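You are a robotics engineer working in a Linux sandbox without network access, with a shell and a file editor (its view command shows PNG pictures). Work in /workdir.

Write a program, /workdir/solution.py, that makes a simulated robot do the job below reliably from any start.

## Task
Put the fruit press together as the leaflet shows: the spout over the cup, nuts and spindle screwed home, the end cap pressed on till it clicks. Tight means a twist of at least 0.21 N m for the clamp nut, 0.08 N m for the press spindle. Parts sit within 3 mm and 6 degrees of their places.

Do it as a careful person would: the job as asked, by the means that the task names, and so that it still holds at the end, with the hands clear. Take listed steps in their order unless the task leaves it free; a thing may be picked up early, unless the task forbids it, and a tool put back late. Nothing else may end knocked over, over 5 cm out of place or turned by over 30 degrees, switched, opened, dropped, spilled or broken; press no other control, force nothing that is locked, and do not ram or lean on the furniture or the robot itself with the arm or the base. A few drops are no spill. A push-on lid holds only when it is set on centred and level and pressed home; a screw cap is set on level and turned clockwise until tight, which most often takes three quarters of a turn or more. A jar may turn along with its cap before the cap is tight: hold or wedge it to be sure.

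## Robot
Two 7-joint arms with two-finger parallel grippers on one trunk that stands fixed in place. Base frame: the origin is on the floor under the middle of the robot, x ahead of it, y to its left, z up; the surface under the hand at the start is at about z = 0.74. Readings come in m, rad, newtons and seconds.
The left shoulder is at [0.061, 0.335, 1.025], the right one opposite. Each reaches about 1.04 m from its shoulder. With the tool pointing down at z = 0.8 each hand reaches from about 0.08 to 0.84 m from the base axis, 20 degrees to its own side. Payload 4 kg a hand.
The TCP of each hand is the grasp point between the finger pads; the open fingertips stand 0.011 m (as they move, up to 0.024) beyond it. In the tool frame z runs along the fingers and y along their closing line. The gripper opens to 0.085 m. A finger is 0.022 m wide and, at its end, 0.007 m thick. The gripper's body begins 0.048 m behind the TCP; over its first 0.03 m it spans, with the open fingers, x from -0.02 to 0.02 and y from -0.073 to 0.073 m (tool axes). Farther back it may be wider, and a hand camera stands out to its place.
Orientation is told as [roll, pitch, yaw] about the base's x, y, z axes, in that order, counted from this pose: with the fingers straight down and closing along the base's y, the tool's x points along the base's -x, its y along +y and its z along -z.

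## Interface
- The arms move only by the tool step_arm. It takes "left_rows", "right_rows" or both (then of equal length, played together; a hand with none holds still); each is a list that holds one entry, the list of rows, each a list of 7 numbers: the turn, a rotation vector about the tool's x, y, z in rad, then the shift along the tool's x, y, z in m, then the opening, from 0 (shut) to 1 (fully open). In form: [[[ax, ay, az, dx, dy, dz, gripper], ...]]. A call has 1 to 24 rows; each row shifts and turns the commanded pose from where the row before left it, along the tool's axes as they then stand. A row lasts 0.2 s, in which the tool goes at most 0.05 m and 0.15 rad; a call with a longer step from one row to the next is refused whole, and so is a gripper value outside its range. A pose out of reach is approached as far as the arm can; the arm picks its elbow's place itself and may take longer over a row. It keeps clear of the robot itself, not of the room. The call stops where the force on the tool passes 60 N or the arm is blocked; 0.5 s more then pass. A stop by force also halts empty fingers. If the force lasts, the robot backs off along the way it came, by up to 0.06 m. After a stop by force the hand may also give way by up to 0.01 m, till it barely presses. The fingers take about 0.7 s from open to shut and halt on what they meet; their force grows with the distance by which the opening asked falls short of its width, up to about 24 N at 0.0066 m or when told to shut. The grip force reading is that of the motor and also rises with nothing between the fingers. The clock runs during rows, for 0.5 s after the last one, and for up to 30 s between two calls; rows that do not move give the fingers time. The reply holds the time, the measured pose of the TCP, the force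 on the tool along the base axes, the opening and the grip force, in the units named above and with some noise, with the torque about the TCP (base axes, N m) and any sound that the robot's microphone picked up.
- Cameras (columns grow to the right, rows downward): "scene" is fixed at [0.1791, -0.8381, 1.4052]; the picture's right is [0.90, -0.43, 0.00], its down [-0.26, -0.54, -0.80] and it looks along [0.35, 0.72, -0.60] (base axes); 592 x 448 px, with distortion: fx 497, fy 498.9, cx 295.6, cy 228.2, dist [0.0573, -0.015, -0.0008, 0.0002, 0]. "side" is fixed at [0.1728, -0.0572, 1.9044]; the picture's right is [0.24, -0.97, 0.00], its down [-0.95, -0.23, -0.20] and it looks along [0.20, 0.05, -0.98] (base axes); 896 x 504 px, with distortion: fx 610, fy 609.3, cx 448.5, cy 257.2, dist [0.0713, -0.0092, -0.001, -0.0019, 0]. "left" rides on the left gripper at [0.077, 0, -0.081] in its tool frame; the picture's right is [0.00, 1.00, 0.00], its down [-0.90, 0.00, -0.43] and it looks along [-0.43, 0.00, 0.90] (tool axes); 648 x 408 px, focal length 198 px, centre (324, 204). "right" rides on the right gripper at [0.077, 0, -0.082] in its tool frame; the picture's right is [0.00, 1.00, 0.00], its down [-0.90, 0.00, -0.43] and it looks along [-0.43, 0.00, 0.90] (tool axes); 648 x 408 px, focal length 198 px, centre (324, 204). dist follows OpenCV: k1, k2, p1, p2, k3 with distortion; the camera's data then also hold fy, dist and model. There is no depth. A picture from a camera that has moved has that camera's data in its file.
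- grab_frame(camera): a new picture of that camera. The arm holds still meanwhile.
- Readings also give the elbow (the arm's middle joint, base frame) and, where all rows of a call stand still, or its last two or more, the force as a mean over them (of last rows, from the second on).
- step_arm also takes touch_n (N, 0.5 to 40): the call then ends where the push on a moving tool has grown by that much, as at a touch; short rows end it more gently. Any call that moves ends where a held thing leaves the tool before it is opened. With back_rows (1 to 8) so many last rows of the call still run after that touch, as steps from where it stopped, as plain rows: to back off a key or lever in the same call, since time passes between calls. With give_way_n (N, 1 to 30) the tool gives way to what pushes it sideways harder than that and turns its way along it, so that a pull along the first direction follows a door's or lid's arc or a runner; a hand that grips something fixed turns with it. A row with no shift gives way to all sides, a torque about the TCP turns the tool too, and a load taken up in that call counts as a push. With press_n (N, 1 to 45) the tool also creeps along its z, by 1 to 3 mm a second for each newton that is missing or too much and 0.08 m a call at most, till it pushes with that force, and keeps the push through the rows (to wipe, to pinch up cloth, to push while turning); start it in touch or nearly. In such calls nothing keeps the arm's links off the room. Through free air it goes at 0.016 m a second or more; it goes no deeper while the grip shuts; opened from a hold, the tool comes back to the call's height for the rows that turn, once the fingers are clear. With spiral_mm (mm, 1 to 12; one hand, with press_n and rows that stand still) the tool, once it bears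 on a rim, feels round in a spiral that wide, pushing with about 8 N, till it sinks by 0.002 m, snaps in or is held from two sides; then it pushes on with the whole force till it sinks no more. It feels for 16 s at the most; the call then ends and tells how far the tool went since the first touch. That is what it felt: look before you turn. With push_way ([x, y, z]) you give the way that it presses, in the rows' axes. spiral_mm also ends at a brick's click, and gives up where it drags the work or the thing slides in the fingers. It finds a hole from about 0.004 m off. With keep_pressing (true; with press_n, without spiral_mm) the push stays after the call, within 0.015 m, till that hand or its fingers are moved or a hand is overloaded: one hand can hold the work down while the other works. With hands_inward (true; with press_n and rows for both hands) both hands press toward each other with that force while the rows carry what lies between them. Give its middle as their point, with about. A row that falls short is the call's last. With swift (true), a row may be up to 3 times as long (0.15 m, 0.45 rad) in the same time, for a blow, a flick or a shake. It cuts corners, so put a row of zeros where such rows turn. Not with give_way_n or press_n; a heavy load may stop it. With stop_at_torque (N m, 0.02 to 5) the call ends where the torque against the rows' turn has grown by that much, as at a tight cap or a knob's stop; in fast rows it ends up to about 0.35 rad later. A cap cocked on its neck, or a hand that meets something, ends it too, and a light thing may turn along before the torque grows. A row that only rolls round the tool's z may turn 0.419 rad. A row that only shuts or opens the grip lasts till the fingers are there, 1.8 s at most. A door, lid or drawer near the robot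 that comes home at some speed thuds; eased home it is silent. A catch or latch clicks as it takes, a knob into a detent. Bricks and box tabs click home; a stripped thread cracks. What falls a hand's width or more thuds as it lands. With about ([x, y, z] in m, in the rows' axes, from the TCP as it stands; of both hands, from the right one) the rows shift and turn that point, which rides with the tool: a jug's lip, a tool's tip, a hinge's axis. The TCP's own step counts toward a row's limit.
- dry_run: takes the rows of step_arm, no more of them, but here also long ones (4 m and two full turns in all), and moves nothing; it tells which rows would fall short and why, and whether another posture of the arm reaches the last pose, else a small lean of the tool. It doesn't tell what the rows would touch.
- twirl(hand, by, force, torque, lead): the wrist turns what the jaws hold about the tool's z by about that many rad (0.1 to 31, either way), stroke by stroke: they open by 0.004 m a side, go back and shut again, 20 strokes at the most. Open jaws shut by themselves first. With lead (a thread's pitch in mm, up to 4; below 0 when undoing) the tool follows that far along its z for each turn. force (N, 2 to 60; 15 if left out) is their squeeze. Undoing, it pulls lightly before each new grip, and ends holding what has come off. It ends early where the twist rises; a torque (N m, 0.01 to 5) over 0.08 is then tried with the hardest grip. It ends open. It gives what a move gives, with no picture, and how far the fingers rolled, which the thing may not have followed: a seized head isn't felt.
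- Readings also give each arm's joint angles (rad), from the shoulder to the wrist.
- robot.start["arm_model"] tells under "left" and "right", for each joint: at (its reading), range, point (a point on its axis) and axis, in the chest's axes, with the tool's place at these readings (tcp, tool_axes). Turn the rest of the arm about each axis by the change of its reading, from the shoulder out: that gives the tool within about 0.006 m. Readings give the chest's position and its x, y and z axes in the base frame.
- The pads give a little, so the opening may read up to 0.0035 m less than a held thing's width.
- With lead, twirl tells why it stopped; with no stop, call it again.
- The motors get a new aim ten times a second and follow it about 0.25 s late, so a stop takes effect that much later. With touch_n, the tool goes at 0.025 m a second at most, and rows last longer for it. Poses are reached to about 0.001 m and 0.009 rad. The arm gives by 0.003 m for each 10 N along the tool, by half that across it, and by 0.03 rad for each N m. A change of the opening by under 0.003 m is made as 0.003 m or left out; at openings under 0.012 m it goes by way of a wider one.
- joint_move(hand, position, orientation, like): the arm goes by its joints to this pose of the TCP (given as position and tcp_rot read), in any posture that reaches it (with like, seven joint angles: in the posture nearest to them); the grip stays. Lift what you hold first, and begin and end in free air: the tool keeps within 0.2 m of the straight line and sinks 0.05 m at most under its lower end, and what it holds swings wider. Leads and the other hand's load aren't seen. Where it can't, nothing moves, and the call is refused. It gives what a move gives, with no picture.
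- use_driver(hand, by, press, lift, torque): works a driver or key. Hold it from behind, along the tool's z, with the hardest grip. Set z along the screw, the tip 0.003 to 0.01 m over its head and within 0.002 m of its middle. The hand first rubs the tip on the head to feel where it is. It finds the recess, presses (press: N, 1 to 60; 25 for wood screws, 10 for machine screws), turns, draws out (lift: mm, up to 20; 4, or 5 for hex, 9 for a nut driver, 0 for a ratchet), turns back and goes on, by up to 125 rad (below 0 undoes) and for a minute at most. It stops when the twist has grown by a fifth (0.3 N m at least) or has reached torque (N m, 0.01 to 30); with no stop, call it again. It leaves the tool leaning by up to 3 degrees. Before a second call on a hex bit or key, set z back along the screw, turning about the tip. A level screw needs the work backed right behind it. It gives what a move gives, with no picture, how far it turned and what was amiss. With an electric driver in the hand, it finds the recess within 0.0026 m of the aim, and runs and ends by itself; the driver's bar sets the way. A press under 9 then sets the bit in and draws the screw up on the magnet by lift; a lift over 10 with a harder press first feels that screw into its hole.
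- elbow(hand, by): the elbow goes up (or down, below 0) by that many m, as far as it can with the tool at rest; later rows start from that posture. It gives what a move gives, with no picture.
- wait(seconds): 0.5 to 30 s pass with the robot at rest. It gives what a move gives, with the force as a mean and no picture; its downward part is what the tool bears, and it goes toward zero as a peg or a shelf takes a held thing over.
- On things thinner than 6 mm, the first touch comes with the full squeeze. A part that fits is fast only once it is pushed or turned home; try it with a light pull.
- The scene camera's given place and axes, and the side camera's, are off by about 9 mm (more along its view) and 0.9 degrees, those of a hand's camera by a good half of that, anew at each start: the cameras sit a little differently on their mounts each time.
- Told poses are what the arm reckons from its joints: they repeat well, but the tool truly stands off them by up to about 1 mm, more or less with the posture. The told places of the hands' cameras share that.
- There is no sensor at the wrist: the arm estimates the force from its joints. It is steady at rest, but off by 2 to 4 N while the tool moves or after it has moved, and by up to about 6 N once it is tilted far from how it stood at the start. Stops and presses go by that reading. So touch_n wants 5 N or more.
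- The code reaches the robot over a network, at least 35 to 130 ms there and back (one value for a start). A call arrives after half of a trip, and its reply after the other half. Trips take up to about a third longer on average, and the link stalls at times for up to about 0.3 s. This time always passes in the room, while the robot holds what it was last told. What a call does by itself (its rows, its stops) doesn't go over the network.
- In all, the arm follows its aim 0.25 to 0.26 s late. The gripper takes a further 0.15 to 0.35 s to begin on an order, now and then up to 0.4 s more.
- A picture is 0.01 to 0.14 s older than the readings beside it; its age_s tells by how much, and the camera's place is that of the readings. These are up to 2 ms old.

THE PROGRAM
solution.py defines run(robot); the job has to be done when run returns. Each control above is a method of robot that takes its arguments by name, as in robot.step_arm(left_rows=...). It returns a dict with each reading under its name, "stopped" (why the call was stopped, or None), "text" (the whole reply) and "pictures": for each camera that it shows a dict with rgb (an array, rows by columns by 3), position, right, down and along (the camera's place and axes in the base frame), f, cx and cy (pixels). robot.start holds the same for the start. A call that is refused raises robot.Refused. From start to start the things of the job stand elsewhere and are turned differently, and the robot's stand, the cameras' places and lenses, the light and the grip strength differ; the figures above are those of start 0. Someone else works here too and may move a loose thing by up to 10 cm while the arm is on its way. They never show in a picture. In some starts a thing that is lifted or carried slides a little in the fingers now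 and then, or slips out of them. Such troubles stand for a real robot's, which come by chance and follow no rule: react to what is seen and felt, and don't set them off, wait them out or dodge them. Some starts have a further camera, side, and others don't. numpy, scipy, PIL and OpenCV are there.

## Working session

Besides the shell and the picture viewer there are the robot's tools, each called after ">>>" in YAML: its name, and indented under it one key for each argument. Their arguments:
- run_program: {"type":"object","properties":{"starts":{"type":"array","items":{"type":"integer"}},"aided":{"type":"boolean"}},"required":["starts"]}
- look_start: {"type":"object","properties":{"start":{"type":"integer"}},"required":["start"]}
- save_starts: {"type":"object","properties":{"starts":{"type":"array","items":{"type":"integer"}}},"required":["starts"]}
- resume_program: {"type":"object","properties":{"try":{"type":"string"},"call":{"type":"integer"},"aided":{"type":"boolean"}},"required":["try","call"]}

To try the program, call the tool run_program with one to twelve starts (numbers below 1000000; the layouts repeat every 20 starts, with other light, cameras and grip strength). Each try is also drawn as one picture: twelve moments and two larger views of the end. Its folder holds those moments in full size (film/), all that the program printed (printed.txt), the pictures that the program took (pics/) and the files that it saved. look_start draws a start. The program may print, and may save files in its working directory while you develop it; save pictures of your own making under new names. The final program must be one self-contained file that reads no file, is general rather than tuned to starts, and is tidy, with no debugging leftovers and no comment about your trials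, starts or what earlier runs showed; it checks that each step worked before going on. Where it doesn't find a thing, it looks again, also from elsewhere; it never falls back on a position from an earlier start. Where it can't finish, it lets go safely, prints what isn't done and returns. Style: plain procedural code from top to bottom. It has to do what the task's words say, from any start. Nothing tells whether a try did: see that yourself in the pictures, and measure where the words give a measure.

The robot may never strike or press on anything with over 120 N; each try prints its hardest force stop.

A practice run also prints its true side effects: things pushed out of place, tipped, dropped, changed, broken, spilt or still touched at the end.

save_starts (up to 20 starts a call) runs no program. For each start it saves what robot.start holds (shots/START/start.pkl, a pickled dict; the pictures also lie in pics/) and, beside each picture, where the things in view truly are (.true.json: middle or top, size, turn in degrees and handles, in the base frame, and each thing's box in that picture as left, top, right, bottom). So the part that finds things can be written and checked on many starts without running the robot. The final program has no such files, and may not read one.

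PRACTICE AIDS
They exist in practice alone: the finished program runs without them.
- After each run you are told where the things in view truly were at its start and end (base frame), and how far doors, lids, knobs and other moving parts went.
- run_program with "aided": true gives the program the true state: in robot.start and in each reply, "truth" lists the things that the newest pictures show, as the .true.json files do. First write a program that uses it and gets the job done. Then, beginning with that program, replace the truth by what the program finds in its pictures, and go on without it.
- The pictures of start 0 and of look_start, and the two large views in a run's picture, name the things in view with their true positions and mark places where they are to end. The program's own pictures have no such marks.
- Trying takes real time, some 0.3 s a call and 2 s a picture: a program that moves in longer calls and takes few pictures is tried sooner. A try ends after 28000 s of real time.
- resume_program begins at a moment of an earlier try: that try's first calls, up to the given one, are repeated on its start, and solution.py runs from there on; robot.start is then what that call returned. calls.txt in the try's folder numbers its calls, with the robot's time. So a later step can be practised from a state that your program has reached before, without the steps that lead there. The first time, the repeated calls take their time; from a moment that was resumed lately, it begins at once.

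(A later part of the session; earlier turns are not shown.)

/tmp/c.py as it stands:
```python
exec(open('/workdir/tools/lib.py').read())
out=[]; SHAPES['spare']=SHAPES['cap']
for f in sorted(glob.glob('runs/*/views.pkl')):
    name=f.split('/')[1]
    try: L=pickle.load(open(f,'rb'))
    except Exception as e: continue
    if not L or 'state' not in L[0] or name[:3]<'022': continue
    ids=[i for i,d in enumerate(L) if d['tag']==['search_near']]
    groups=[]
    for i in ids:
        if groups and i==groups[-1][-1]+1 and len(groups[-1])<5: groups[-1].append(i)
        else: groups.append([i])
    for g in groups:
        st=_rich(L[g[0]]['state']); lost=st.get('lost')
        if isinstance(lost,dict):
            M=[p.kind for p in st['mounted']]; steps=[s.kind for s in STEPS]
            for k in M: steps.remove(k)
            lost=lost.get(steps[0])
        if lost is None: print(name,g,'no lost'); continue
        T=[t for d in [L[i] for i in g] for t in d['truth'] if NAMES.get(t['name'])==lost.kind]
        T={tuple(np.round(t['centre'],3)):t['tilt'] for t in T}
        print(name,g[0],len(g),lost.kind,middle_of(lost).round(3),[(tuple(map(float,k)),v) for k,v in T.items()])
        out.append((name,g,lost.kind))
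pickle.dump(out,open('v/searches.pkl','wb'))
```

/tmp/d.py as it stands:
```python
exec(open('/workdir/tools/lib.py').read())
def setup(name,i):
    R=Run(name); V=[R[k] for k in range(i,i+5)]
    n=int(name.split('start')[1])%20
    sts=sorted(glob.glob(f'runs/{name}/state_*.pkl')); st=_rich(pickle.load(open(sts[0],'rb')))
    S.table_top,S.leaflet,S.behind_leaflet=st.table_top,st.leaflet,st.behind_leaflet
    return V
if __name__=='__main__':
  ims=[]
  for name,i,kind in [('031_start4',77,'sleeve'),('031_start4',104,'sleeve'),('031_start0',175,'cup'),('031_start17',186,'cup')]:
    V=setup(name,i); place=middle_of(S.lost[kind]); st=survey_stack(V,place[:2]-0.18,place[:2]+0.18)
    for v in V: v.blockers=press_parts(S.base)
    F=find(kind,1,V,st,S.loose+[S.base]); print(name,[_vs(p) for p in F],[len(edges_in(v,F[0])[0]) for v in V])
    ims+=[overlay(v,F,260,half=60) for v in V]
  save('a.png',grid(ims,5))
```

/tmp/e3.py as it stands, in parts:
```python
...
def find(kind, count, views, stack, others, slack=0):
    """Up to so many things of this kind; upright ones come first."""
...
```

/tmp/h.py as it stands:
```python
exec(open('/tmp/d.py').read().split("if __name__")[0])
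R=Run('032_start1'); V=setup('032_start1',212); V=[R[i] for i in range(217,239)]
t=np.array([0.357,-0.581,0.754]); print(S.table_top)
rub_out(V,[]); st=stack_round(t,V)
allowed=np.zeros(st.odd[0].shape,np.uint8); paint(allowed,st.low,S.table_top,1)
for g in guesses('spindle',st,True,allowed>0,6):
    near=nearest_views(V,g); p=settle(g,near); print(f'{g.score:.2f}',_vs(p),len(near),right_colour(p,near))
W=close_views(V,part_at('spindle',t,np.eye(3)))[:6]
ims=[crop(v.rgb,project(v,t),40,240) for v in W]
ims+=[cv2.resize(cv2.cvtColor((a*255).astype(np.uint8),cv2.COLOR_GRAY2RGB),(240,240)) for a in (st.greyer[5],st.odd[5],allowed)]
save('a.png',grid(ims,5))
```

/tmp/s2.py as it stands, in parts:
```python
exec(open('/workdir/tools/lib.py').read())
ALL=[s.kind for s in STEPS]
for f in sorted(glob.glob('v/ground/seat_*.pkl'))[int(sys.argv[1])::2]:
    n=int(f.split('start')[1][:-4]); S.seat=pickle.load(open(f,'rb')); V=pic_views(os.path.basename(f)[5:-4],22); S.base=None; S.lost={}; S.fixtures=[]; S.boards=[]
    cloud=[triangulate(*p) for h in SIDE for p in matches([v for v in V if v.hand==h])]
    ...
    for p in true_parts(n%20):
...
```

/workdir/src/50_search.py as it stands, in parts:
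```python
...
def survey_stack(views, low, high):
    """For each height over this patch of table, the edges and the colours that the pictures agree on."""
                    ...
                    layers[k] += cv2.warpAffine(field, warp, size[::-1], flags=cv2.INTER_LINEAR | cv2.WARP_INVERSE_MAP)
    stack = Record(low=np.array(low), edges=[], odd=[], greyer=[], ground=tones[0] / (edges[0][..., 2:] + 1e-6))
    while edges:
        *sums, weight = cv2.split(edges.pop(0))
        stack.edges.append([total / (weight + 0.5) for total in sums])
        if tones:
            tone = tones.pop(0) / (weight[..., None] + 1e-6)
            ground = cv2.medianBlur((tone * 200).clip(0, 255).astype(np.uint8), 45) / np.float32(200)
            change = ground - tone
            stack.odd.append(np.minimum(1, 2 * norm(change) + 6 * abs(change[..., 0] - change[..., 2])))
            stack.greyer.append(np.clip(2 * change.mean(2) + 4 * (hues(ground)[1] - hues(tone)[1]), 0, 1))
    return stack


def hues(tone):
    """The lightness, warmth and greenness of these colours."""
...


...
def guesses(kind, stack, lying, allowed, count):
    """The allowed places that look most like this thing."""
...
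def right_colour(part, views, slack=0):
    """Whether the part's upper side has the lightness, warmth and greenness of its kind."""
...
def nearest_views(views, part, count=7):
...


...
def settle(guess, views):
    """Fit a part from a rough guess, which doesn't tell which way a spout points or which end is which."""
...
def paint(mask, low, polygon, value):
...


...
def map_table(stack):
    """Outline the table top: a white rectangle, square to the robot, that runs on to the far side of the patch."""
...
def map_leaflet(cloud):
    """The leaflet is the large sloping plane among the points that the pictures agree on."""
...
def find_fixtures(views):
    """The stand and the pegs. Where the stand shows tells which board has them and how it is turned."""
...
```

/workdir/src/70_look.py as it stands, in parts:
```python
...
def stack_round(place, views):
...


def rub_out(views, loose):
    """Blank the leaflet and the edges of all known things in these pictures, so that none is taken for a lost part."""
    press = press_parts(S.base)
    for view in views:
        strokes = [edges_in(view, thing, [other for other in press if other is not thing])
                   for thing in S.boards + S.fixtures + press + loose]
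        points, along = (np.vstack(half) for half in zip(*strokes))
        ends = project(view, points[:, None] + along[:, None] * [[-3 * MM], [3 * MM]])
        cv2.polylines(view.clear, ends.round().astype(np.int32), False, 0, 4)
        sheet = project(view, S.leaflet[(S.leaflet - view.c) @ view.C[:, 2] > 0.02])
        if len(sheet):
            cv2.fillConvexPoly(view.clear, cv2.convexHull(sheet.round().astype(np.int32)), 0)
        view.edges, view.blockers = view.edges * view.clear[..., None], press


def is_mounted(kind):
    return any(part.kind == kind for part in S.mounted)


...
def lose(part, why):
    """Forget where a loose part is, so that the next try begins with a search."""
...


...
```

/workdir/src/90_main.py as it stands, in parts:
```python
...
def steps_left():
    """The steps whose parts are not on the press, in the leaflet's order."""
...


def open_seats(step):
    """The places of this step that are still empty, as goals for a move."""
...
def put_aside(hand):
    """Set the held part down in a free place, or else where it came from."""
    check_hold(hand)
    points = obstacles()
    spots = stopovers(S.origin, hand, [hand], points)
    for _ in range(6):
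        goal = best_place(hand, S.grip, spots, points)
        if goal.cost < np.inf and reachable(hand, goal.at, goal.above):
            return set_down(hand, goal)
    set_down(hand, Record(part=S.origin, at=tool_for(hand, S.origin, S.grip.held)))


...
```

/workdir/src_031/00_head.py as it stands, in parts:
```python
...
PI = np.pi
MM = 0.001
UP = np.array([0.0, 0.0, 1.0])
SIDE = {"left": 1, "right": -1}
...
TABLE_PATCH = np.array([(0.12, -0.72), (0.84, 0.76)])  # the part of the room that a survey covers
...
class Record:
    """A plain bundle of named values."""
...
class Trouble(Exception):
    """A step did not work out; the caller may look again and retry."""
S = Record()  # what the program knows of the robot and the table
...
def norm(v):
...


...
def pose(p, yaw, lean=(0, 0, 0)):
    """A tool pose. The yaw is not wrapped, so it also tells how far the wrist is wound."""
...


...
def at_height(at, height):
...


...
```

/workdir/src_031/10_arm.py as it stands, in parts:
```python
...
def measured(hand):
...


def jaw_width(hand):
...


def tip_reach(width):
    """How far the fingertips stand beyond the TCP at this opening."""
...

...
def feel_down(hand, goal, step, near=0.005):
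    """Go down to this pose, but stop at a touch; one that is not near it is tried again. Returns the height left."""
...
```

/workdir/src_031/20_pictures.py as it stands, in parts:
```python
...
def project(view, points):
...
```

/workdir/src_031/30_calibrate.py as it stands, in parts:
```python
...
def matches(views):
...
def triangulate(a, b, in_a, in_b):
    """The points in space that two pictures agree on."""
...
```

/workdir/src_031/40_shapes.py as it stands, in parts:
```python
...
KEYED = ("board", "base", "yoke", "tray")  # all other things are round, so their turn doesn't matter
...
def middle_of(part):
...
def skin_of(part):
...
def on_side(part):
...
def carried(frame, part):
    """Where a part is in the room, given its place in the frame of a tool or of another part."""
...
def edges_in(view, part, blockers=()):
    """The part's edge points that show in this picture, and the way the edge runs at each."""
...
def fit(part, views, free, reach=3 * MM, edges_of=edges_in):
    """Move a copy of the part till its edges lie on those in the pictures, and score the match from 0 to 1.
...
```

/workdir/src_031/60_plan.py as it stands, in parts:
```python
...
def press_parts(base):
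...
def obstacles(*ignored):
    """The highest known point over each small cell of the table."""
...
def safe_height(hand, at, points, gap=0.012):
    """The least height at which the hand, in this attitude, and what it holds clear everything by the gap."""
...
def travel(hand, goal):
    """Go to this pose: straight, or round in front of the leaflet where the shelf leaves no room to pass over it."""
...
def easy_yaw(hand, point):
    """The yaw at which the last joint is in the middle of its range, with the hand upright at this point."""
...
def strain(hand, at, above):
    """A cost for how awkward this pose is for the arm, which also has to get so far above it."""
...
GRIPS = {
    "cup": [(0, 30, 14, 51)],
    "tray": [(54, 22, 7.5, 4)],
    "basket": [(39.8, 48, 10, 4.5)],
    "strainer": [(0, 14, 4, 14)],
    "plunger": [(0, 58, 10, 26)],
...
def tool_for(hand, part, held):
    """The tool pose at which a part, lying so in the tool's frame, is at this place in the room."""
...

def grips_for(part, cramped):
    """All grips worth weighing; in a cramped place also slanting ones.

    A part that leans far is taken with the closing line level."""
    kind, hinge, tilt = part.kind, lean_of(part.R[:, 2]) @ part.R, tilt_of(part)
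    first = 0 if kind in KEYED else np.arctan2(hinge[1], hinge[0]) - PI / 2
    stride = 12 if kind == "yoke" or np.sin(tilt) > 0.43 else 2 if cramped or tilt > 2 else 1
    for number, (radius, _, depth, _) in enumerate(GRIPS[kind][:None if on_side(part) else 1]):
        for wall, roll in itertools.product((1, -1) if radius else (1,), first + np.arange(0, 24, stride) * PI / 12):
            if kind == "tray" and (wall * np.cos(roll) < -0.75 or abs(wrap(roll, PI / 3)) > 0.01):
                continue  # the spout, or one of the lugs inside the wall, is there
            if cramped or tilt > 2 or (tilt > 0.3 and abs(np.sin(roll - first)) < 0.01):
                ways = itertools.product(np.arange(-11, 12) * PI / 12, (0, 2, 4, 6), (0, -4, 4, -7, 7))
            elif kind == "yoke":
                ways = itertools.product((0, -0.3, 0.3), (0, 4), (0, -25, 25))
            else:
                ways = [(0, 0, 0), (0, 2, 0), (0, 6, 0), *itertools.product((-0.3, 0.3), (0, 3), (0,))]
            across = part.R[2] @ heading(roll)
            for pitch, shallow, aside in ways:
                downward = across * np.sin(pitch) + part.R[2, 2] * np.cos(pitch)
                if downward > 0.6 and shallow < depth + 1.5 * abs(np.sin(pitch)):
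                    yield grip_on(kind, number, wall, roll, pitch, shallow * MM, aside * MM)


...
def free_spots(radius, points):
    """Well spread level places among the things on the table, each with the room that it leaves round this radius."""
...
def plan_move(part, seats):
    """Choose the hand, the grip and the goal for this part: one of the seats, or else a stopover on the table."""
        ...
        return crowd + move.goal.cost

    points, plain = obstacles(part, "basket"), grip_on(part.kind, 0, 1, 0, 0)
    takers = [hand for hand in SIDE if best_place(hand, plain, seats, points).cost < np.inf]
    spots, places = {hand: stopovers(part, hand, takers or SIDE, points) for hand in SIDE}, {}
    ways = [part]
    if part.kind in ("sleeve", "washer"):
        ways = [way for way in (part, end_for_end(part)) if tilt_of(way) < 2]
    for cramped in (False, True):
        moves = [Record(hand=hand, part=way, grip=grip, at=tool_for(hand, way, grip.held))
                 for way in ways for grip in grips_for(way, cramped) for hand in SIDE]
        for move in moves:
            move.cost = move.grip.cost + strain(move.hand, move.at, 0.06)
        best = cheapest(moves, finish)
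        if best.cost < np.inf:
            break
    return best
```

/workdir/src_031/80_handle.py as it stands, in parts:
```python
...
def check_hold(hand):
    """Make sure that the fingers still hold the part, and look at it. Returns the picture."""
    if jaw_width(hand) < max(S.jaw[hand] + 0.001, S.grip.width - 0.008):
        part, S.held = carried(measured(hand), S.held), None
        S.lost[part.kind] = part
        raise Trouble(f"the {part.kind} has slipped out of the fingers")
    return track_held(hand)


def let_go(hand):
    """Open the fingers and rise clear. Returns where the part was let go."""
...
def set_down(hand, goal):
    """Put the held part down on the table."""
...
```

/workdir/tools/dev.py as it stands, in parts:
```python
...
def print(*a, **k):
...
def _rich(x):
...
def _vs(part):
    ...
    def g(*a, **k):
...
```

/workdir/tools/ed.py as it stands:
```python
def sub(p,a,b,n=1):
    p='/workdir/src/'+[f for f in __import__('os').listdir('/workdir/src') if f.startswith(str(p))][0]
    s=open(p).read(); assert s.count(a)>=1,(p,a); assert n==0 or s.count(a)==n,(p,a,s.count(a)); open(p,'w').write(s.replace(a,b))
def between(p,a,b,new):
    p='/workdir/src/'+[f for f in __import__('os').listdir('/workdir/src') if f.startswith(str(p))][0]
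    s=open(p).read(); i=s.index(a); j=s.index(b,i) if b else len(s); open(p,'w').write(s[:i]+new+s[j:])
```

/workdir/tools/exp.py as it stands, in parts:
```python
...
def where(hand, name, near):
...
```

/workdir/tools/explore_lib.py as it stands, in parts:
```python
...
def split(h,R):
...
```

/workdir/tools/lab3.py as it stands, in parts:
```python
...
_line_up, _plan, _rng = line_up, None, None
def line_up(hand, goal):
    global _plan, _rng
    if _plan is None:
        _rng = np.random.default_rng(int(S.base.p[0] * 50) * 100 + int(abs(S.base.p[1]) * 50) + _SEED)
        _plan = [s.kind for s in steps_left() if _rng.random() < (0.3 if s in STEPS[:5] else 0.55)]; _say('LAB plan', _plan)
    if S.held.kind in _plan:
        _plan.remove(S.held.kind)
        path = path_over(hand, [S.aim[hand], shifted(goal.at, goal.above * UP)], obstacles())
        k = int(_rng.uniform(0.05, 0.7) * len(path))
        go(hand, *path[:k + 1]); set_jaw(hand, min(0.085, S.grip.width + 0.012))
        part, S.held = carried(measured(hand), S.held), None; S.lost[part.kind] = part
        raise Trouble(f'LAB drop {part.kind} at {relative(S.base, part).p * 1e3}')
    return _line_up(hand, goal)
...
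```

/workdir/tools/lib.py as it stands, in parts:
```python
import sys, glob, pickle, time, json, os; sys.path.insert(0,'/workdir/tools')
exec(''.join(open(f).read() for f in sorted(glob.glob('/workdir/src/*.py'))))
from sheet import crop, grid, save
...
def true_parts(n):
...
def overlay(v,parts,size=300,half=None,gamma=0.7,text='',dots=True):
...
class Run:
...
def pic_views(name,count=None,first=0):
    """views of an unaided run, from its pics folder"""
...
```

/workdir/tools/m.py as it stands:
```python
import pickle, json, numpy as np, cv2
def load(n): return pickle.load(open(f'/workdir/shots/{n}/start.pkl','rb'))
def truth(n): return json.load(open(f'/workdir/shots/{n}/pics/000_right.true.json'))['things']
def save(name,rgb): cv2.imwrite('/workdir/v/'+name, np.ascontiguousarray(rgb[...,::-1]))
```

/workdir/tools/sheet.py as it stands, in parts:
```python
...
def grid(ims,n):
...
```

View /workdir/v/a.png

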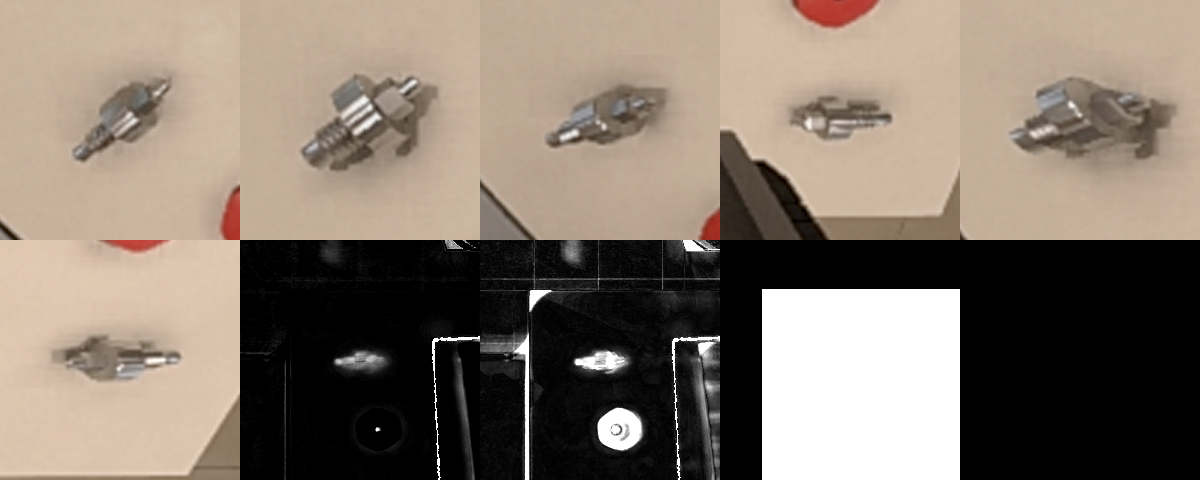

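```bash
cd /workdir && cat > /tmp/e4.py <<'E'
exec(open('/workdir/tools/ed.py').read())
sub(50,'''            change = ground - tone
            stack.odd.append(np.minimum(1, 2 * norm(change) + 6 * abs(change[..., 0] - change[..., 2])))
            stack.greyer.append(np.clip(2 * change.mean(2) + 4 * (hues(ground)[1] - hues(tone)[1]), 0, 1))
''','''            tone = np.where(weight[..., None] > 0.05, tone, ground)
            change, (_, colder, less_green) = ground - tone, np.subtract(hues(ground), hues(tone))
            stack.odd.append(np.minimum(1, 2 * norm(change) + 6 * abs(change[..., 0] - change[..., 2])))
            stack.greyer.append(np.maximum(2 * change.mean(2) + 4 * colder, 6 * less_green - 0.3).clip(0, 1))
''')
E
python /tmp/e4.py; python /tmp/h.py | head -3; python /tmp/c.py > /tmp/c.txt; (python /tmp/f.py 0 032 > /tmp/f0.txt 2>&1 & python /tmp/f.py 1 032 > /tmp/f1.txt 2>&1; wait); sort /tmp/f0.txt /tmp/f1.txt | tr -d "'"
```

```text
[[ 0.251 -0.698]
 [ 0.251  0.602]
 [ 0.84   0.602]
032_start1 110 yoke 4s d2 ok [c0.67 s0.86 t0 e0] F []
032_start1 172 nut 12s d286 NONE [] F []
032_start1 212 spindle 30s d643 NONE [] F [c0.11 s0.22 t89 e562]
032_start1 60 plunger 14s d42 ok [c0.55 s0.68 t0 e0] F []
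032_start1 90 sleeve 15s d1 ok [c0.42 s0.54 t0 e0] F [c0.20 s0.33 t90 e44]
032_start2 122 washer 11s d21 ok [c0.54 s0.69 t0 e0] F []
032_start2 137 washer 9s d221 NONE [] F []
032_start2 193 spindle 25s d1 ok [c0.23 s0.28 t90 e1] F []
032_start2 204 spindle 18s d1 ok [c0.23 s0.29 t90 e1] F [c0.05 s0.14 t90 e201]
032_start2 242 cap 10s d0 ok [c0.40 s0.56 t0 e0] F []
032_start2 58 plunger 11s d98 ok [c0.50 s0.67 t0 e1] F []
032_start2 70 plunger 16s d51 ok [c0.56 s0.68 t0 e0] F []
032_start3 111 sleeve 13s d41 ok [c0.39 s0.48 t90 e1] F []
032_start3 171 nut 11s d0 ok [c0.46 s0.63 t0 e1] F []
032_start3 199 spindle 26s d100 ok [c0.20 s0.29 t90 e1] F []
032_start3 230 spindle 26s d0 NONE [] F []
032_start3 261 spindle 30s d27 WRONG [] F [c0.13 s0.19 t90 e112]
032_start3 293 spindle 26s d239 NONE [] F []
032_start3 37 tray 11s d11 WRONG [c0.15 s0.24 t0 e4] F [c0.34 s0.53 t0 e15]
032_start3 81 plunger 11s d5 ok [c0.56 s0.69 t0 e1] F []
032_start5 103 sleeve 10s d51 ok [c0.40 s0.49 t90 e1] F [c0.17 s0.40 t90 e141]
032_start5 129 sleeve 15s d68 ok [c0.37 s0.44 t90 e2] F [c0.28 s0.49 t90 e155]
032_start5 183 washer 8s d62 ok [c0.54 s0.68 t0 e1] F [c0.12 s0.29 t90 e103]
032_start5 212 nut 16s d3 ok [c0.48 s0.66 t0 e1] F []
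032_start5 257 wheel 3s d25 ok [c0.58 s0.74 t0 e1] F []
032_start5 266 wheel 2s d1 ok [c0.59 s0.75 t0 e1] F []
032_start5 286 cap 11s d1 ok [c0.52 s0.63 t0 e0] F []
032_start5 53 strainer 2s d1 ok [c0.46 s0.59 t5 e1] F []
032_start5 88 sleeve 11s d51 ok [c0.50 s0.61 t0 e1] F [c0.17 s0.41 t90 e226]
032_start7 45 basket 23s d4 NONE [] F []
032_start7 72 basket 20s d137 NONE [] F []
032_start8 116 washer 10s d1 ok [c0.51 s0.66 t0 e0] F []
032_start8 144 nut 17s d1 ok [c0.44 s0.60 t0 e1] F []
032_start8 45 basket 26s d12 ok [c0.52 s0.66 t12 e0] F [c0.19 s0.27 t97 e88]
```

```bash
cd /workdir && python /tmp/h.py | tail -6 | head -3; grep -n -B9 -A3 "wheel is not where" runs/032_start5/log.txt | cut -c1-200; grep -n -B8 -A22 "sleeve is not between" runs/032_start5/log.txt | cut -c1-200; cat > /tmp/h2.py <<'E'
exec(open('/tmp/d.py').read().split("if __name__")[0])
ims=[]
for i in (199,230,261):
    V=setup('032_start3',i); t=np.array([0.485,-0.002,0.769])
    rub_out(V,S.loose); st=stack_round(t,V)
    allowed=np.zeros(st.odd[0].shape,np.uint8); paint(allowed,st.low,S.table_top,1)
    G=guesses('spindle',st,True,allowed>0,40)
    print(i,[(n,f'{g.score:.2f}',_vs(settle(g,nearest_views(V,g)))) for n,g in enumerate(G) if norm(middle_of(g)-t)<0.02][:3],G[16].score)
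    ims+=[cv2.resize(cv2.cvtColor((a*255).astype(np.uint8),cv2.COLOR_GRAY2RGB),(300,300)) for a in (st.greyer[-1],st.odd[-1])]+[cv2.resize((st.ground*200).clip(0,255).astype(np.uint8),(300,300))]
save('a.png',grid(ims,3))
E
python /tmp/h2.py
```

```text
0.50 spindle@[ 463.401 -605.677  744.434] tilt 75 s0.07 err[99.868  9.969 -0.119] T90 7 False
0.47 spindle@[ 487.456 -602.488  744.463] tilt 75 s0.07 err[115.385  10.384  -0.09 ] T90 7 False
0.47 spindle@[ 479.108 -581.529  744.403] tilt 75 s0.07 err[87.659  6.972 -0.15 ] T90 7 True
310-[1691|253] plan wheel@[ 479.4 -135.4  750. ] tilt 0 s0.00 err[ 0.4 -0.4  0. ] T0 left seat c0.0 lean0/0 yaw104/151 st0,0,0,0 o21
311-[1701|254]   track wheel@[ 479.3 -134.9  750. ] tilt 0 s0.00 err[0.3 0.1 0. ] T0 last 0.61
312-[1704|254]   feel left 0.0 xy [ 0.3 -0.8] F [0.1, 0.0, -0.3] 
313-[1704|255]   track wheel@[ 479.3 -134.8  750. ] tilt 0 s0.00 err[0.3 0.2 0. ] T0 last 0.53
314-[1706|256]   held wheel@[ 479.7 -135.4  750.6] tilt 0 s0.00 err[ 0.7 -0.4  0.6] T0 off [-0.3 -0.   0.4] w56.8
315-[1713|256]    step_arm {} [530.2 -33.5 923.3] F [-0.5, 0.5, -2.7] Tz -0.03 w 0.0668 ['heard: thud']
316-[1713|256] ## LAB drop wheel at [134.9 -71.4 161. ]
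317-[1715|256] == attempt wheel t=1714.80 real 2352
318-[1739|261]   search_near wheel ['wheel@[534.6 -58.6 750. ] tilt 0 s0.74 err[ 0.6 -0.6  0. ] T0']
319:[1750|265] ## the wheel is not where it was
320-[1753|265] == attempt wheel t=1753.40 real 2380
321-[1765|270]   search_near wheel ['wheel@[534.4 -58.3 750. ] tilt 0 s0.75 err[ 0.4 -0.3  0. ] T0']
322-[1776|274]   track wheel@[534.5 -58.1 750. ] tilt 0 s0.75 err[ 0.5 -0.1  0. ] T0 last 0.69
124-[545|102] ## the sleeve is in place
125-[545|102] == attempt sleeve t=544.80 real 828
126-[568|107]   search_near sleeve ['sleeve@[371.5 -51.3 751. ] tilt 90 s0.49 err[ 0.8 -0.1  1. ] T90']
127-[588|111]   track sleeve@[403.7  -0.9 750.9] tilt 90 s0.49 err[ 0.5 -0.2  0.9] T90 last 0.51
128-[629|111] plan sleeve@[403.7  -0.9 750.9] tilt 90 s0.49 err[ 0.5 -0.2  0.9] T90 left RELAY [482.4 330.  807.9] c17.3 lean45/33 yaw57/180 st0,-45,0,4 o21
129-[636|112]   track sleeve@[373.8 -46.5 750.9] tilt 90 s0.49 err[1.9 5.4 0.9] T90 last 0.45
130-[640|112]   feel left 0.0 xy [-0.4  0.2] F [-0.6, 1.2, -1.6] 
131-[641|113]   track sleeve@[372.7 -46.  758.3] tilt 90 s0.49 err[1.7 5.4 8.3] T90 last 0.58
132:[641|113] ## the sleeve is not between the fingers
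133-[643|113] == attempt sleeve t=643.10 real 965
134-[667|117]   track sleeve@[403.3  -0.8 750.9] tilt 90 s0.49 err[ 0.2 -0.1  0.9] T90 last 0.45
135-[707|117] plan sleeve@[403.3  -0.8 750.9] tilt 90 s0.49 err[ 0.2 -0.1  0.9] T90 left RELAY [566.7 328.1 808.7] c17.8 lean30/48 yaw58/210 st0,60,2,0 o21
136-[716|118]   track sleeve@[402.9  -0.7 750.9] tilt 90 s0.49 err[ 0.  -0.1  0.9] T90 last 0.44
137-[719|118]   feel left 0.0 xy [0.4 0.2] F [-0.6, 0.4, 0.7] 
138-[720|119]   track sleeve@[403.1  -1.  750.9] tilt 90 s0.49 err[ 0.1 -0.3  0.9] T90 last 0.49
139-[722|120]   held sleeve@[403.1  -1.2 751. ] tilt 90 s0.00 err[-0.9 -0.6  0.9] T90 off [ 0.6  0.2 -0.2] w20.4
140-[731|121]   held sleeve@[570.5 329.1 772.6] tilt 12 s0.00 err[0.1 0.3 1.9] T13 off [ 0.6  0.2 -0.2] w20.4
141-[737|121]   feel left 6.2 xy [ 1.1 -0. ] F [-1.0, -0.2, 0.3] stop
142-[740|121] == attempt sleeve t=740.50 real 1102
143-[752|125]   track sleeve@[570.8 329.7 750. ] tilt 0 s0.00 err[-0.2  0.7  0. ] T0 last 0.67
144-[752|125] plan sleeve@[570.8 329.7 750. ] tilt 0 s0.00 err[-0.2  0.7  0. ] T0 left seat c1.5 lean17/17 yaw150/121 st0,17,0,0 o21
145-[755|126]   track sleeve@[570.7 329.7 750. ] tilt 0 s0.00 err[-0.3  0.7  0. ] T0 last 0.64
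146-[759|126]   feel left 0.0 xy [-0.2 -0.8] F [-0.5, 0.2, -0.5] 
147-[760|127]   track sleeve@[570.7 330.  750. ] tilt 0 s0.00 err[-0.3  1.   0. ] T0 last 0.55
148-[762|128]   held sleeve@[570.5 329.  750.1] tilt 0 s0.00 err[-0.4  0.1  0.1] T0 off [-0.4 -0.  -0.1] w21.6
149-[766|128]    step_arm {} [574.8 263.9 924.1] F [1.3, 0.5, -3.6] Tz 0.15 w 0.0 ['stopped in row 7 (left hand): the held thing left the tool; the commanded pose is now the measured one']
150-[766|128] ## the left hand has met something (stopped in row 7 (left hand): the held thing left the tool; the commanded pose is now the measured one)
151-[768|128] ## the sleeve has slipped out of the fingers
152-[770|128] == attempt sleeve t=770.00 real 1141
153-[782|133]   search_near sleeve ['sleeve@[568.7 304.1 760.9] tilt 90 s0.44 err[-1.3  0.9  0.9] T90']
154-[806|137]   track sleeve@[602.9 353.7 760.9] tilt 90 s0.44 err[-1.2  1.   0.9] T90 last 0.49
199 [(2, '0.44', 'spindle@[465.472  29.232 768.894] tilt 90 s0.29 err[-0.59   0.03  -0.106] T90')] 0.36479157
230 [] 0.42957577
261 [] 0.423345
```

View /workdir/v/a.png

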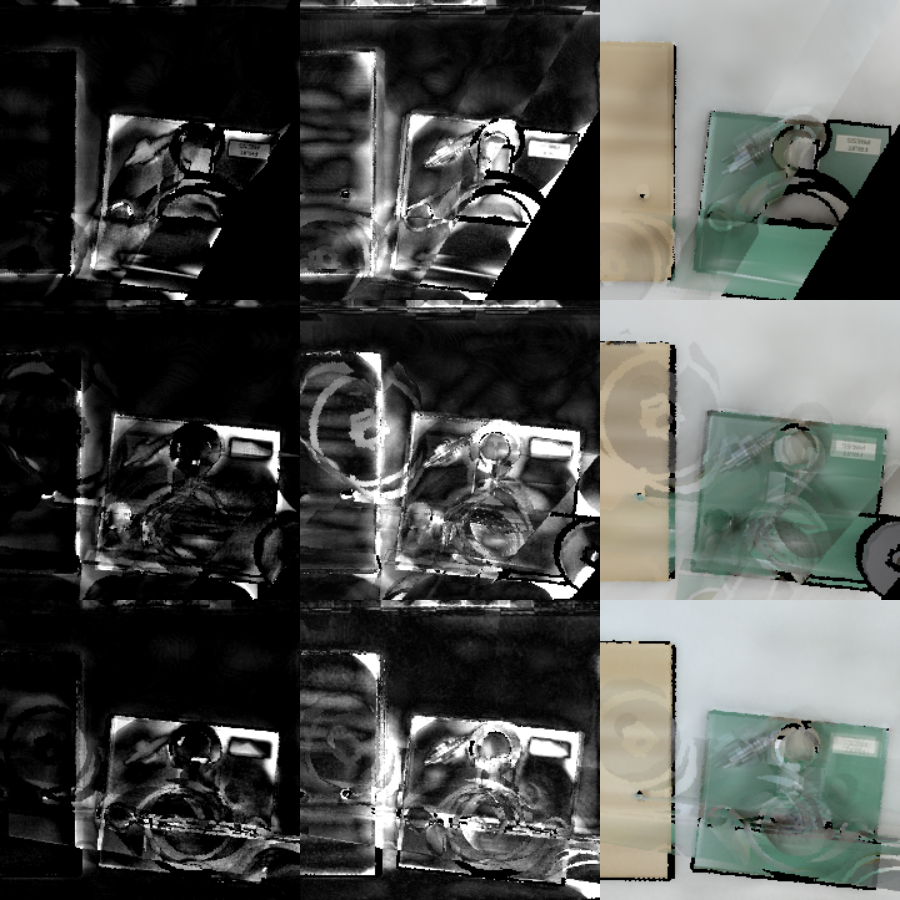

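```bash
cd /workdir && cat > /tmp/e5.py <<'E'
exec(open('/workdir/tools/ed.py').read())
sub(50,'''            change, (_, colder, less_green) = ground - tone, np.subtract(hues(ground), hues(tone))
''','''            change, colder = ground - tone, hues(ground)[1] - hues(tone)[1]
            less_green = hues(ground)[2] - abs(hues(tone)[2])
''')
between(70,'def rub_out(','def is_mounted','''def rub_out(views, loose):
    """Blank the leaflet, the mounted parts and the edges of all known things, so that none is taken for a lost part."""
    press = press_parts(S.base)
    for view in views:
        strokes = [edges_in(view, thing, press[1:]) for thing in S.boards + S.fixtures + [S.base] + loose]
        points, along = (np.vstack(half) for half in zip(*strokes))
        ends = project(view, points[:, None] + along[:, None] * [[-3 * MM], [3 * MM]])
        cv2.polylines(view.clear, ends.round().astype(np.int32), False, 0, 4)
        for body in [S.leaflet] + [skin_of(part) for part in press[1:]]:
            pixels = project(view, body[(body - view.c) @ view.C[:, 2] > 0.02]).round().astype(np.int32)
            if len(pixels):
                cv2.fillConvexPoly(view.clear, cv2.convexHull(pixels), 0)
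                cv2.polylines(view.clear, [cv2.convexHull(pixels)], True, 0, 4)
        view.edges, view.blockers = view.edges * view.clear[..., None], press[:1]


''')
sub(60,'''def grips_for(part, cramped):
    """All grips worth weighing; in a cramped place also slanting ones.

    A part that leans far is taken with the closing line level."""''','''def grips_for(part, cramped):
    """All grips worth weighing; cramped, from 0 to 2, tells how little room there is.

    Slanting grips come in at 1. Till 2, a part that leans far is taken with the closing line level."""''')
sub(60,'''    for number, (radius, _, depth, _) in enumerate(GRIPS[kind][:None if on_side(part) else 1]):
        for wall, roll in itertools.product((1, -1) if radius else (1,), first + np.arange(0, 24, stride) * PI / 12):
''','''    rolls = np.array([-2, -1, 1, 2, 10, 11, 13, 14]) if cramped == 2 else np.arange(0, 24, stride)
    for number, (radius, _, depth, _) in enumerate(GRIPS[kind][:None if on_side(part) else 1]):
        for wall, roll in itertools.product((1, -1) if radius else (1,), first + rolls * PI / 12):
''')
sub(60,'''(0, 2, 4, 6), (0, -4, 4, -7, 7))''','''(0, 2, 4, 6),
                                         (0,) if number else (0, -4, 4, -7, 7))''')
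sub(60,'''    for cramped in (False, True):''','''    for cramped in range(2 if part.kind in KEYED else 3):''')
sub(80,'''    if jaw_width(hand) < max(S.jaw[hand] + 0.001, S.grip.width - 0.008):
        part, S.held = carried(measured(hand), S.held), None
        S.lost[part.kind] = part
        raise Trouble(f"the {part.kind} has slipped out of the fingers")
''','''    if jaw_width(hand) < S.jaw[hand] + 0.001:
        part, S.held = carried(measured(hand), S.held), None
        S.lost[part.kind] = part
        raise Trouble(f"the {part.kind} has slipped out of the fingers")
    if jaw_width(hand) < S.grip.width - 0.008:
        lay_down(hand, f"the {S.held.kind} has slid nearly out of the fingers")
''')
sub(80,'''def line_up(hand, goal):''','''def lay_down(hand, why):
    """Lower the held part onto a free spot till it touches, however it hangs, and leave it to be searched for."""
    S.held.p = S.held.p + [0, 0, 0.03]
    points, options = obstacles(), []
    for room, spot in free_spots(S.held.shape.radius, points):
        at = pose(spot + UP * (tip_reach(0) + 0.002), easy_yaw(hand, spot))
        options.append((strain(hand, at, 0.12) - 60 * room + 3 * norm(spot - S.aim[hand].p), at))
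    at = min(options, key=lambda option: option[0], default=(0, tool_for(hand, S.origin, S.grip.held)))[1]
    travel(hand, at_height(at, safe_height(hand, at, points)))
    feel_down(hand, at, 0.004)
    lose(let_go(hand), why)


def line_up(hand, goal):''')
sub(90,'''    """Set the held part down in a free place, or else where it came from."""''','''    """Set the held part down in a free place, if possible so that it rests as planned."""''')
sub(90,'''    set_down(hand, Record(part=S.origin, at=tool_for(hand, S.origin, S.grip.held)))
''','''    lay_down(hand, f"the {S.held.kind} has been laid aside")
''')
E
python /tmp/e5.py; python /tmp/h.py | tail -6 | head -2;  python /tmp/h2.py; cat > /tmp/h3.py <<'E'
exec(open('/tmp/d.py').read().split("if __name__")[0])
f=sorted(glob.glob('runs/032_start3/state_1311*'))[0]; vars(S).update(vars(_rich(pickle.load(open(f,'rb')))))
part=S.lost['spindle']; S.loose.append(part); t0=time.time()
m=plan_move(part,open_seats(steps_left()[0])); print(time.time()-t0,m.cost)
if m.cost<np.inf: print(m.hand,m.grip.style,np.degrees(m.at.lean),m.goal.seat,m.opening)
R=Run('032_start5'); V=[R[i] for i in range(262,266)]; p=next(p for p in S.loose if p.kind=='wheel')
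for v in V: v.blockers=press_parts(S.base)
q=settle(p,V); print(_vs(q),[(len(edges_in(v,q)[0]),round(fit(q,[v],[.1,.1,0,0,0,0],1.5*MM).score,2)) for v in V])
save('a.png',grid([overlay(v,[q],300,half=90) for v in V],4))
E
python /tmp/h3.py
```

```text
0.41 spindle@[ 359.073 -616.604  753.967] tilt 90 s0.27 err[ 0.506  0.863 -0.033] T90 7 True
0.20 spindle@[ 338.234 -637.999  744.432] tilt 75 s0.08 err[ -4.389 -24.807  -0.121] T90 7 True
199 [(13, '0.36', 'spindle@[465.446  29.255 769.   ] tilt 90 s0.29 err[-0.607  0.058 -0.   ] T90'), (15, '0.36', 'spindle@[463.512  27.946 768.894] tilt 90 s0.21 err[-1.114 -0.339 -0.106] T90'), (22, '0.32', 'spindle@[509.146 -42.689 762.246] tilt 82 s0.19 err[ 5.124 -9.964 -1.616] T90')] 0.34528825
230 [] 0.41370788
261 [] 0.3495157
30.443509817123413 19.423514958708235
left (0, 1, np.float64(1.5707963267948966), 0.0, 0.007, np.float64(0.0)) [  7.827 -12.796   0.   ] <__main__.Record object at 0x7f98fade9f10> 0.049
wheel@[534.319 -58.285 750.   ] tilt 0 s0.65 err[ 0.319 -0.285  0.   ] T0 [(99, np.float64(0.66)), (76, np.float64(0.61)), (99, np.float64(0.67)), (18, np.float64(0.0))]
```

View /workdir/v/a.png

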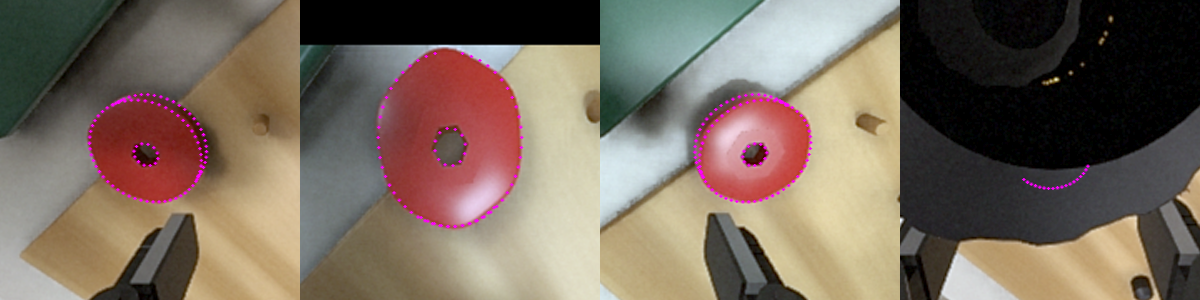

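```bash
cd /workdir && python /tmp/h2.py > /dev/null
```

```text
(no output)
```

View /workdir/v/a.png

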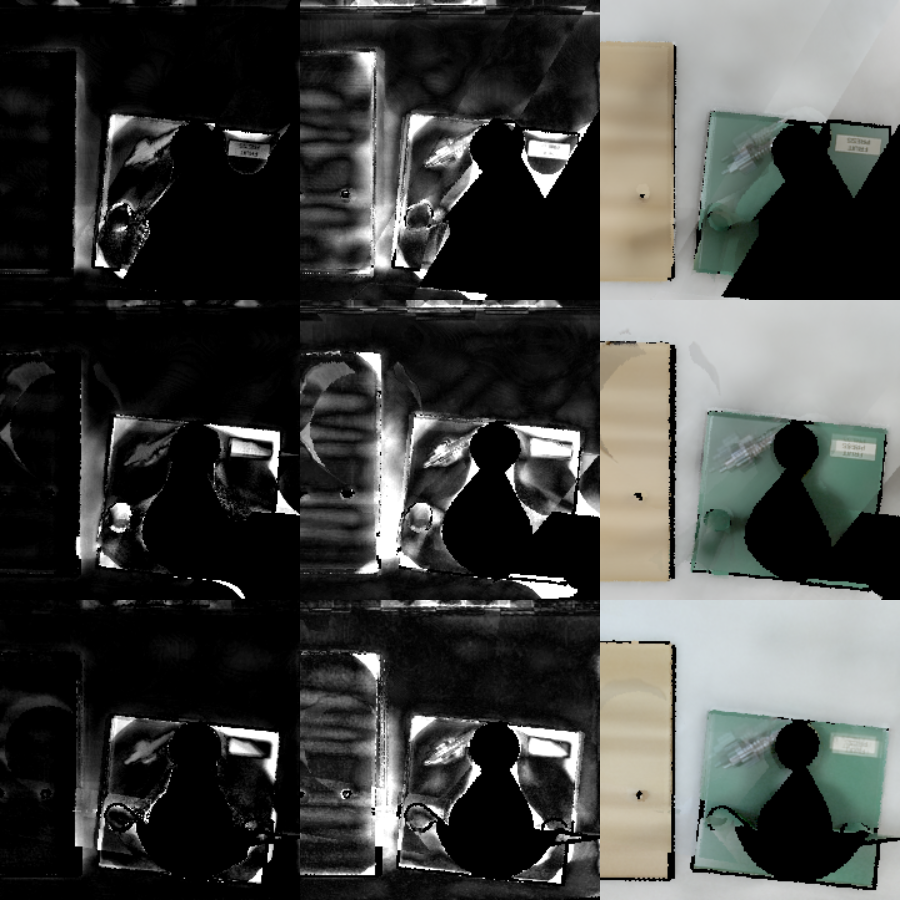

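```bash
cd /workdir && (python /tmp/f.py 0 > /tmp/f0.txt 2>&1 & python /tmp/f.py 1 > /tmp/f1.txt 2>&1; wait); sort /tmp/f0.txt /tmp/f1.txt | tr -d "'" | grep -v " ok .*F \[\]" ; cat /tmp/f0.txt /tmp/f1.txt | wc -l
```

```text
023_start27 4 washer 8s d0 ok [c0.57 s0.73 t0 e1] F [c0.22 s0.33 t90 e13]
026_start38 114 washer 5s d3 ok [c0.59 s0.75 t0 e0] F [c0.11 s0.19 t0 e183]
031_start0 184 cup 12s d216 ok [c0.25 s0.58 t0 e1] F [c0.19 s0.28 t93 e128]
031_start0 252 cup 13s d173 ok [c0.33 s0.61 t0 e1] F [c0.22 s0.31 t84 e245]
031_start138 104 washer 6s d46 ok [c0.48 s0.69 t0 e0] F [c0.12 s0.19 t90 e19]
031_start17 186 cup 15s d64 ok [c0.48 s0.63 t0 e0] F [c0.26 s0.39 t84 e110]
031_start17 195 cup 13s d265 NONE [] F []
031_start17 295 cup 16s d48 ok [c0.55 s0.69 t0 e0] F [c0.20 s0.50 t84 e124]
031_start4 104 sleeve 13s d217 WRONG [c0.22 s0.30 t90 e8] F [c0.28 s0.44 t90 e219]
031_start4 122 sleeve 9s d246 NONE [] F [c0.20 s0.43 t90 e218]
031_start4 77 sleeve 11s d2 ok [c0.38 s0.46 t77 e1] F [c0.14 s0.57 t0 e174]
031_start4 86 sleeve 11s d116 ok [c0.30 s0.42 t75 e2] F [c0.18 s0.28 t91 e21]
031_start6 212 cup 14s d226 NONE [] F []
031_start6 271 cup 15s d62 ok [c0.49 s0.63 t0 e0] F [c0.13 s0.46 t94 e194]
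032_start1 172 nut 9s d286 NONE [] F []
032_start1 212 spindle 13s d643 NONE [] F [c0.11 s0.22 t89 e562]
032_start1 90 sleeve 11s d1 ok [c0.42 s0.53 t0 e0] F [c0.20 s0.33 t90 e44]
032_start2 137 washer 10s d221 NONE [] F []
032_start3 111 sleeve 14s d41 ok [c0.39 s0.48 t90 e1] F [c0.14 s0.24 t90 e132]
032_start3 230 spindle 18s d0 NONE [] F [c0.12 s0.18 t75 e134]
032_start3 261 spindle 27s d27 NONE [] F [c0.09 s0.15 t75 e204]
032_start3 293 spindle 25s d239 NONE [] F []
032_start3 37 tray 13s d11 WRONG [c0.15 s0.24 t0 e4] F [c0.34 s0.53 t0 e15]
032_start5 103 sleeve 10s d51 ok [c0.40 s0.49 t90 e1] F [c0.17 s0.40 t90 e141]
032_start5 129 sleeve 16s d68 ok [c0.37 s0.44 t90 e2] F [c0.28 s0.49 t90 e155]
032_start5 183 washer 7s d62 ok [c0.54 s0.68 t0 e1] F [c0.12 s0.29 t90 e103]
032_start5 88 sleeve 12s d51 ok [c0.50 s0.61 t0 e1] F [c0.12 s0.45 t90 e227]
032_start7 45 basket 24s d4 NONE [] F [c0.18 s0.29 t90 e63]
032_start7 72 basket 18s d137 NONE [] F [c0.15 s0.33 t90 e24]
032_start8 45 basket 28s d12 ok [c0.52 s0.66 t12 e0] F [c0.19 s0.27 t97 e88]
65
```

```bash
cd /workdir && (timeout 570 python /tmp/s2.py 0 > /tmp/s0.txt 2>&1 & timeout 570 python /tmp/s2.py 1 > /tmp/s1.txt 2>&1; wait); cat /tmp/s0.txt /tmp/s1.txt
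```

```text
20: boards 2
24: boards 2
28: boards 2
31: boards 2
39: boards 2
47: boards 2
34: boards 2
32: boards 2
37: boards 2
56: boards 2
22: boards 2
27: boards 2
29: boards 2
35: boards 2
42: boards 2
30: boards 2
38: boards 2 washer/0 d321.2 t0 s0.66;
33: boards 2
48: boards 2
58: boards 2
```

```bash
cd /workdir && ls v/ground/seat_* | tr '\n' ' '; sed "s/\[int(sys.argv\[1\])::2\]:/:\n    if f.split('start')[1][:-4] not in sys.argv[1:]: continue/" /tmp/s2.py > /tmp/s3.py; sed "s#/workdir/src/#/workdir/src_031/#" tools/lib.py > /tmp/lib_old.py; sed "s#/workdir/tools/lib.py#/tmp/lib_old.py#" /tmp/s3.py > /tmp/s3old.py; (python /tmp/s3old.py 38 > /tmp/s0.txt 2>&1; python /tmp/s3.py 100 103 106 >> /tmp/s0.txt 2>&1) & (python /tmp/s3.py 109 112 115 > /tmp/s1.txt 2>&1); wait; cat /tmp/s0.txt /tmp/s1.txt
```

```text
v/ground/seat_020_start20.pkl v/ground/seat_020_start22.pkl v/ground/seat_020_start24.pkl v/ground/seat_020_start27.pkl v/ground/seat_021_start28.pkl v/ground/seat_025_start29.pkl v/ground/seat_025_start31.pkl v/ground/seat_025_start35.pkl v/ground/seat_025_start39.pkl v/ground/seat_025_start42.pkl v/ground/seat_025_start47.pkl v/ground/seat_026_start30.pkl v/ground/seat_026_start34.pkl v/ground/seat_026_start38.pkl v/ground/seat_028_start32.pkl v/ground/seat_028_start33.pkl v/ground/seat_028_start37.pkl v/ground/seat_028_start48.pkl v/ground/seat_028_start56.pkl v/ground/seat_028_start58.pkl v/ground/seat_029_start100.pkl v/ground/seat_029_start103.pkl v/ground/seat_029_start106.pkl v/ground/seat_029_start109.pkl v/ground/seat_029_start112.pkl v/ground/seat_029_start115.pkl 38: boards 2 washer/0 d321.2 t0 s0.66;
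100: boards 2
103: boards 2
106: boards 2 washer/44 d1.5 t6 s0.43;
109: boards 2 nut/13 d1.9 t-13 s0.45;
112: boards 2
115: boards 2
```

```bash
cd /workdir && cat > /tmp/h4.py <<'E'
exec(open('/workdir/tools/lib.py').read())
f='v/ground/seat_026_start38.pkl'; S.seat=pickle.load(open(f,'rb')); V=pic_views('026_start38',22); S.boards=[]
cloud=[triangulate(*p) for h in SIDE for p in matches([v for v in V if v.hand==h])]
st=survey_stack(V,*TABLE_PATCH); map_table(st); map_leaflet(np.vstack(cloud)); S.boards=find('board',2,V,st,[]); S.base=find('base',1,V,st,[])[0]; S.fixtures=find_fixtures(V)
print(S.behind_leaflet,S.table_top)
print([(p.p,p.score) for p in find('washer',2,V,st,[S.base])])
ims=[]
for p in true_parts(18):
    if p.kind=='washer':
        near=nearest_views(V,p); q=settle(p,near); print(p.p,p.tilt,q.p,q.score,right_colour(q,near),len(near))
        ims+=[overlay(v,[q],200,half=25) for v in near[:6]]
save('a.png',grid(ims,6))
E
python /tmp/h4.py; grep -m3 -n "washer" runs/026_start38/log.txt | cut -c1-200
```

```text
[[ 0.584 -0.16 ]
 [ 0.581  0.264]
 [ 0.887  0.267]
 [ 0.89  -0.158]] [[ 0.2   -0.684]
 [ 0.2    0.701]
 [ 0.84   0.701]
 [ 0.84  -0.684]]
[(array([ 0.392, -0.218,  0.75 ]), np.float64(0.6619640755549766))]
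[ 0.713 -0.222  0.74 ] 0 [ 0.713 -0.221  0.74 ] 0.4218622071040733 False 7
[ 0.392 -0.219  0.75 ] 0 [ 0.392 -0.218  0.75 ] 0.669172600677903 True 7
8:[81|21]   find washer ['washer@[ 391.8 -218.8  750. ] tilt 0 s0.67 err[-0.2  0.2  0. ] T0', 'washer@[ 712.7 -222.1  740. ] tilt 0 s0.42 err[-0.3 -0.1  0. ] T0']
139:[550|100] == attempt washer t=549.50 real 1285
140:[550|100] plan washer@[ 391.8 -218.8  750. ] tilt 0 s0.67 err[-0.2  0.2  0. ] T0 right seat c0.1 lean0/0 yaw-180/-135 st0,0,0,0 o21
```

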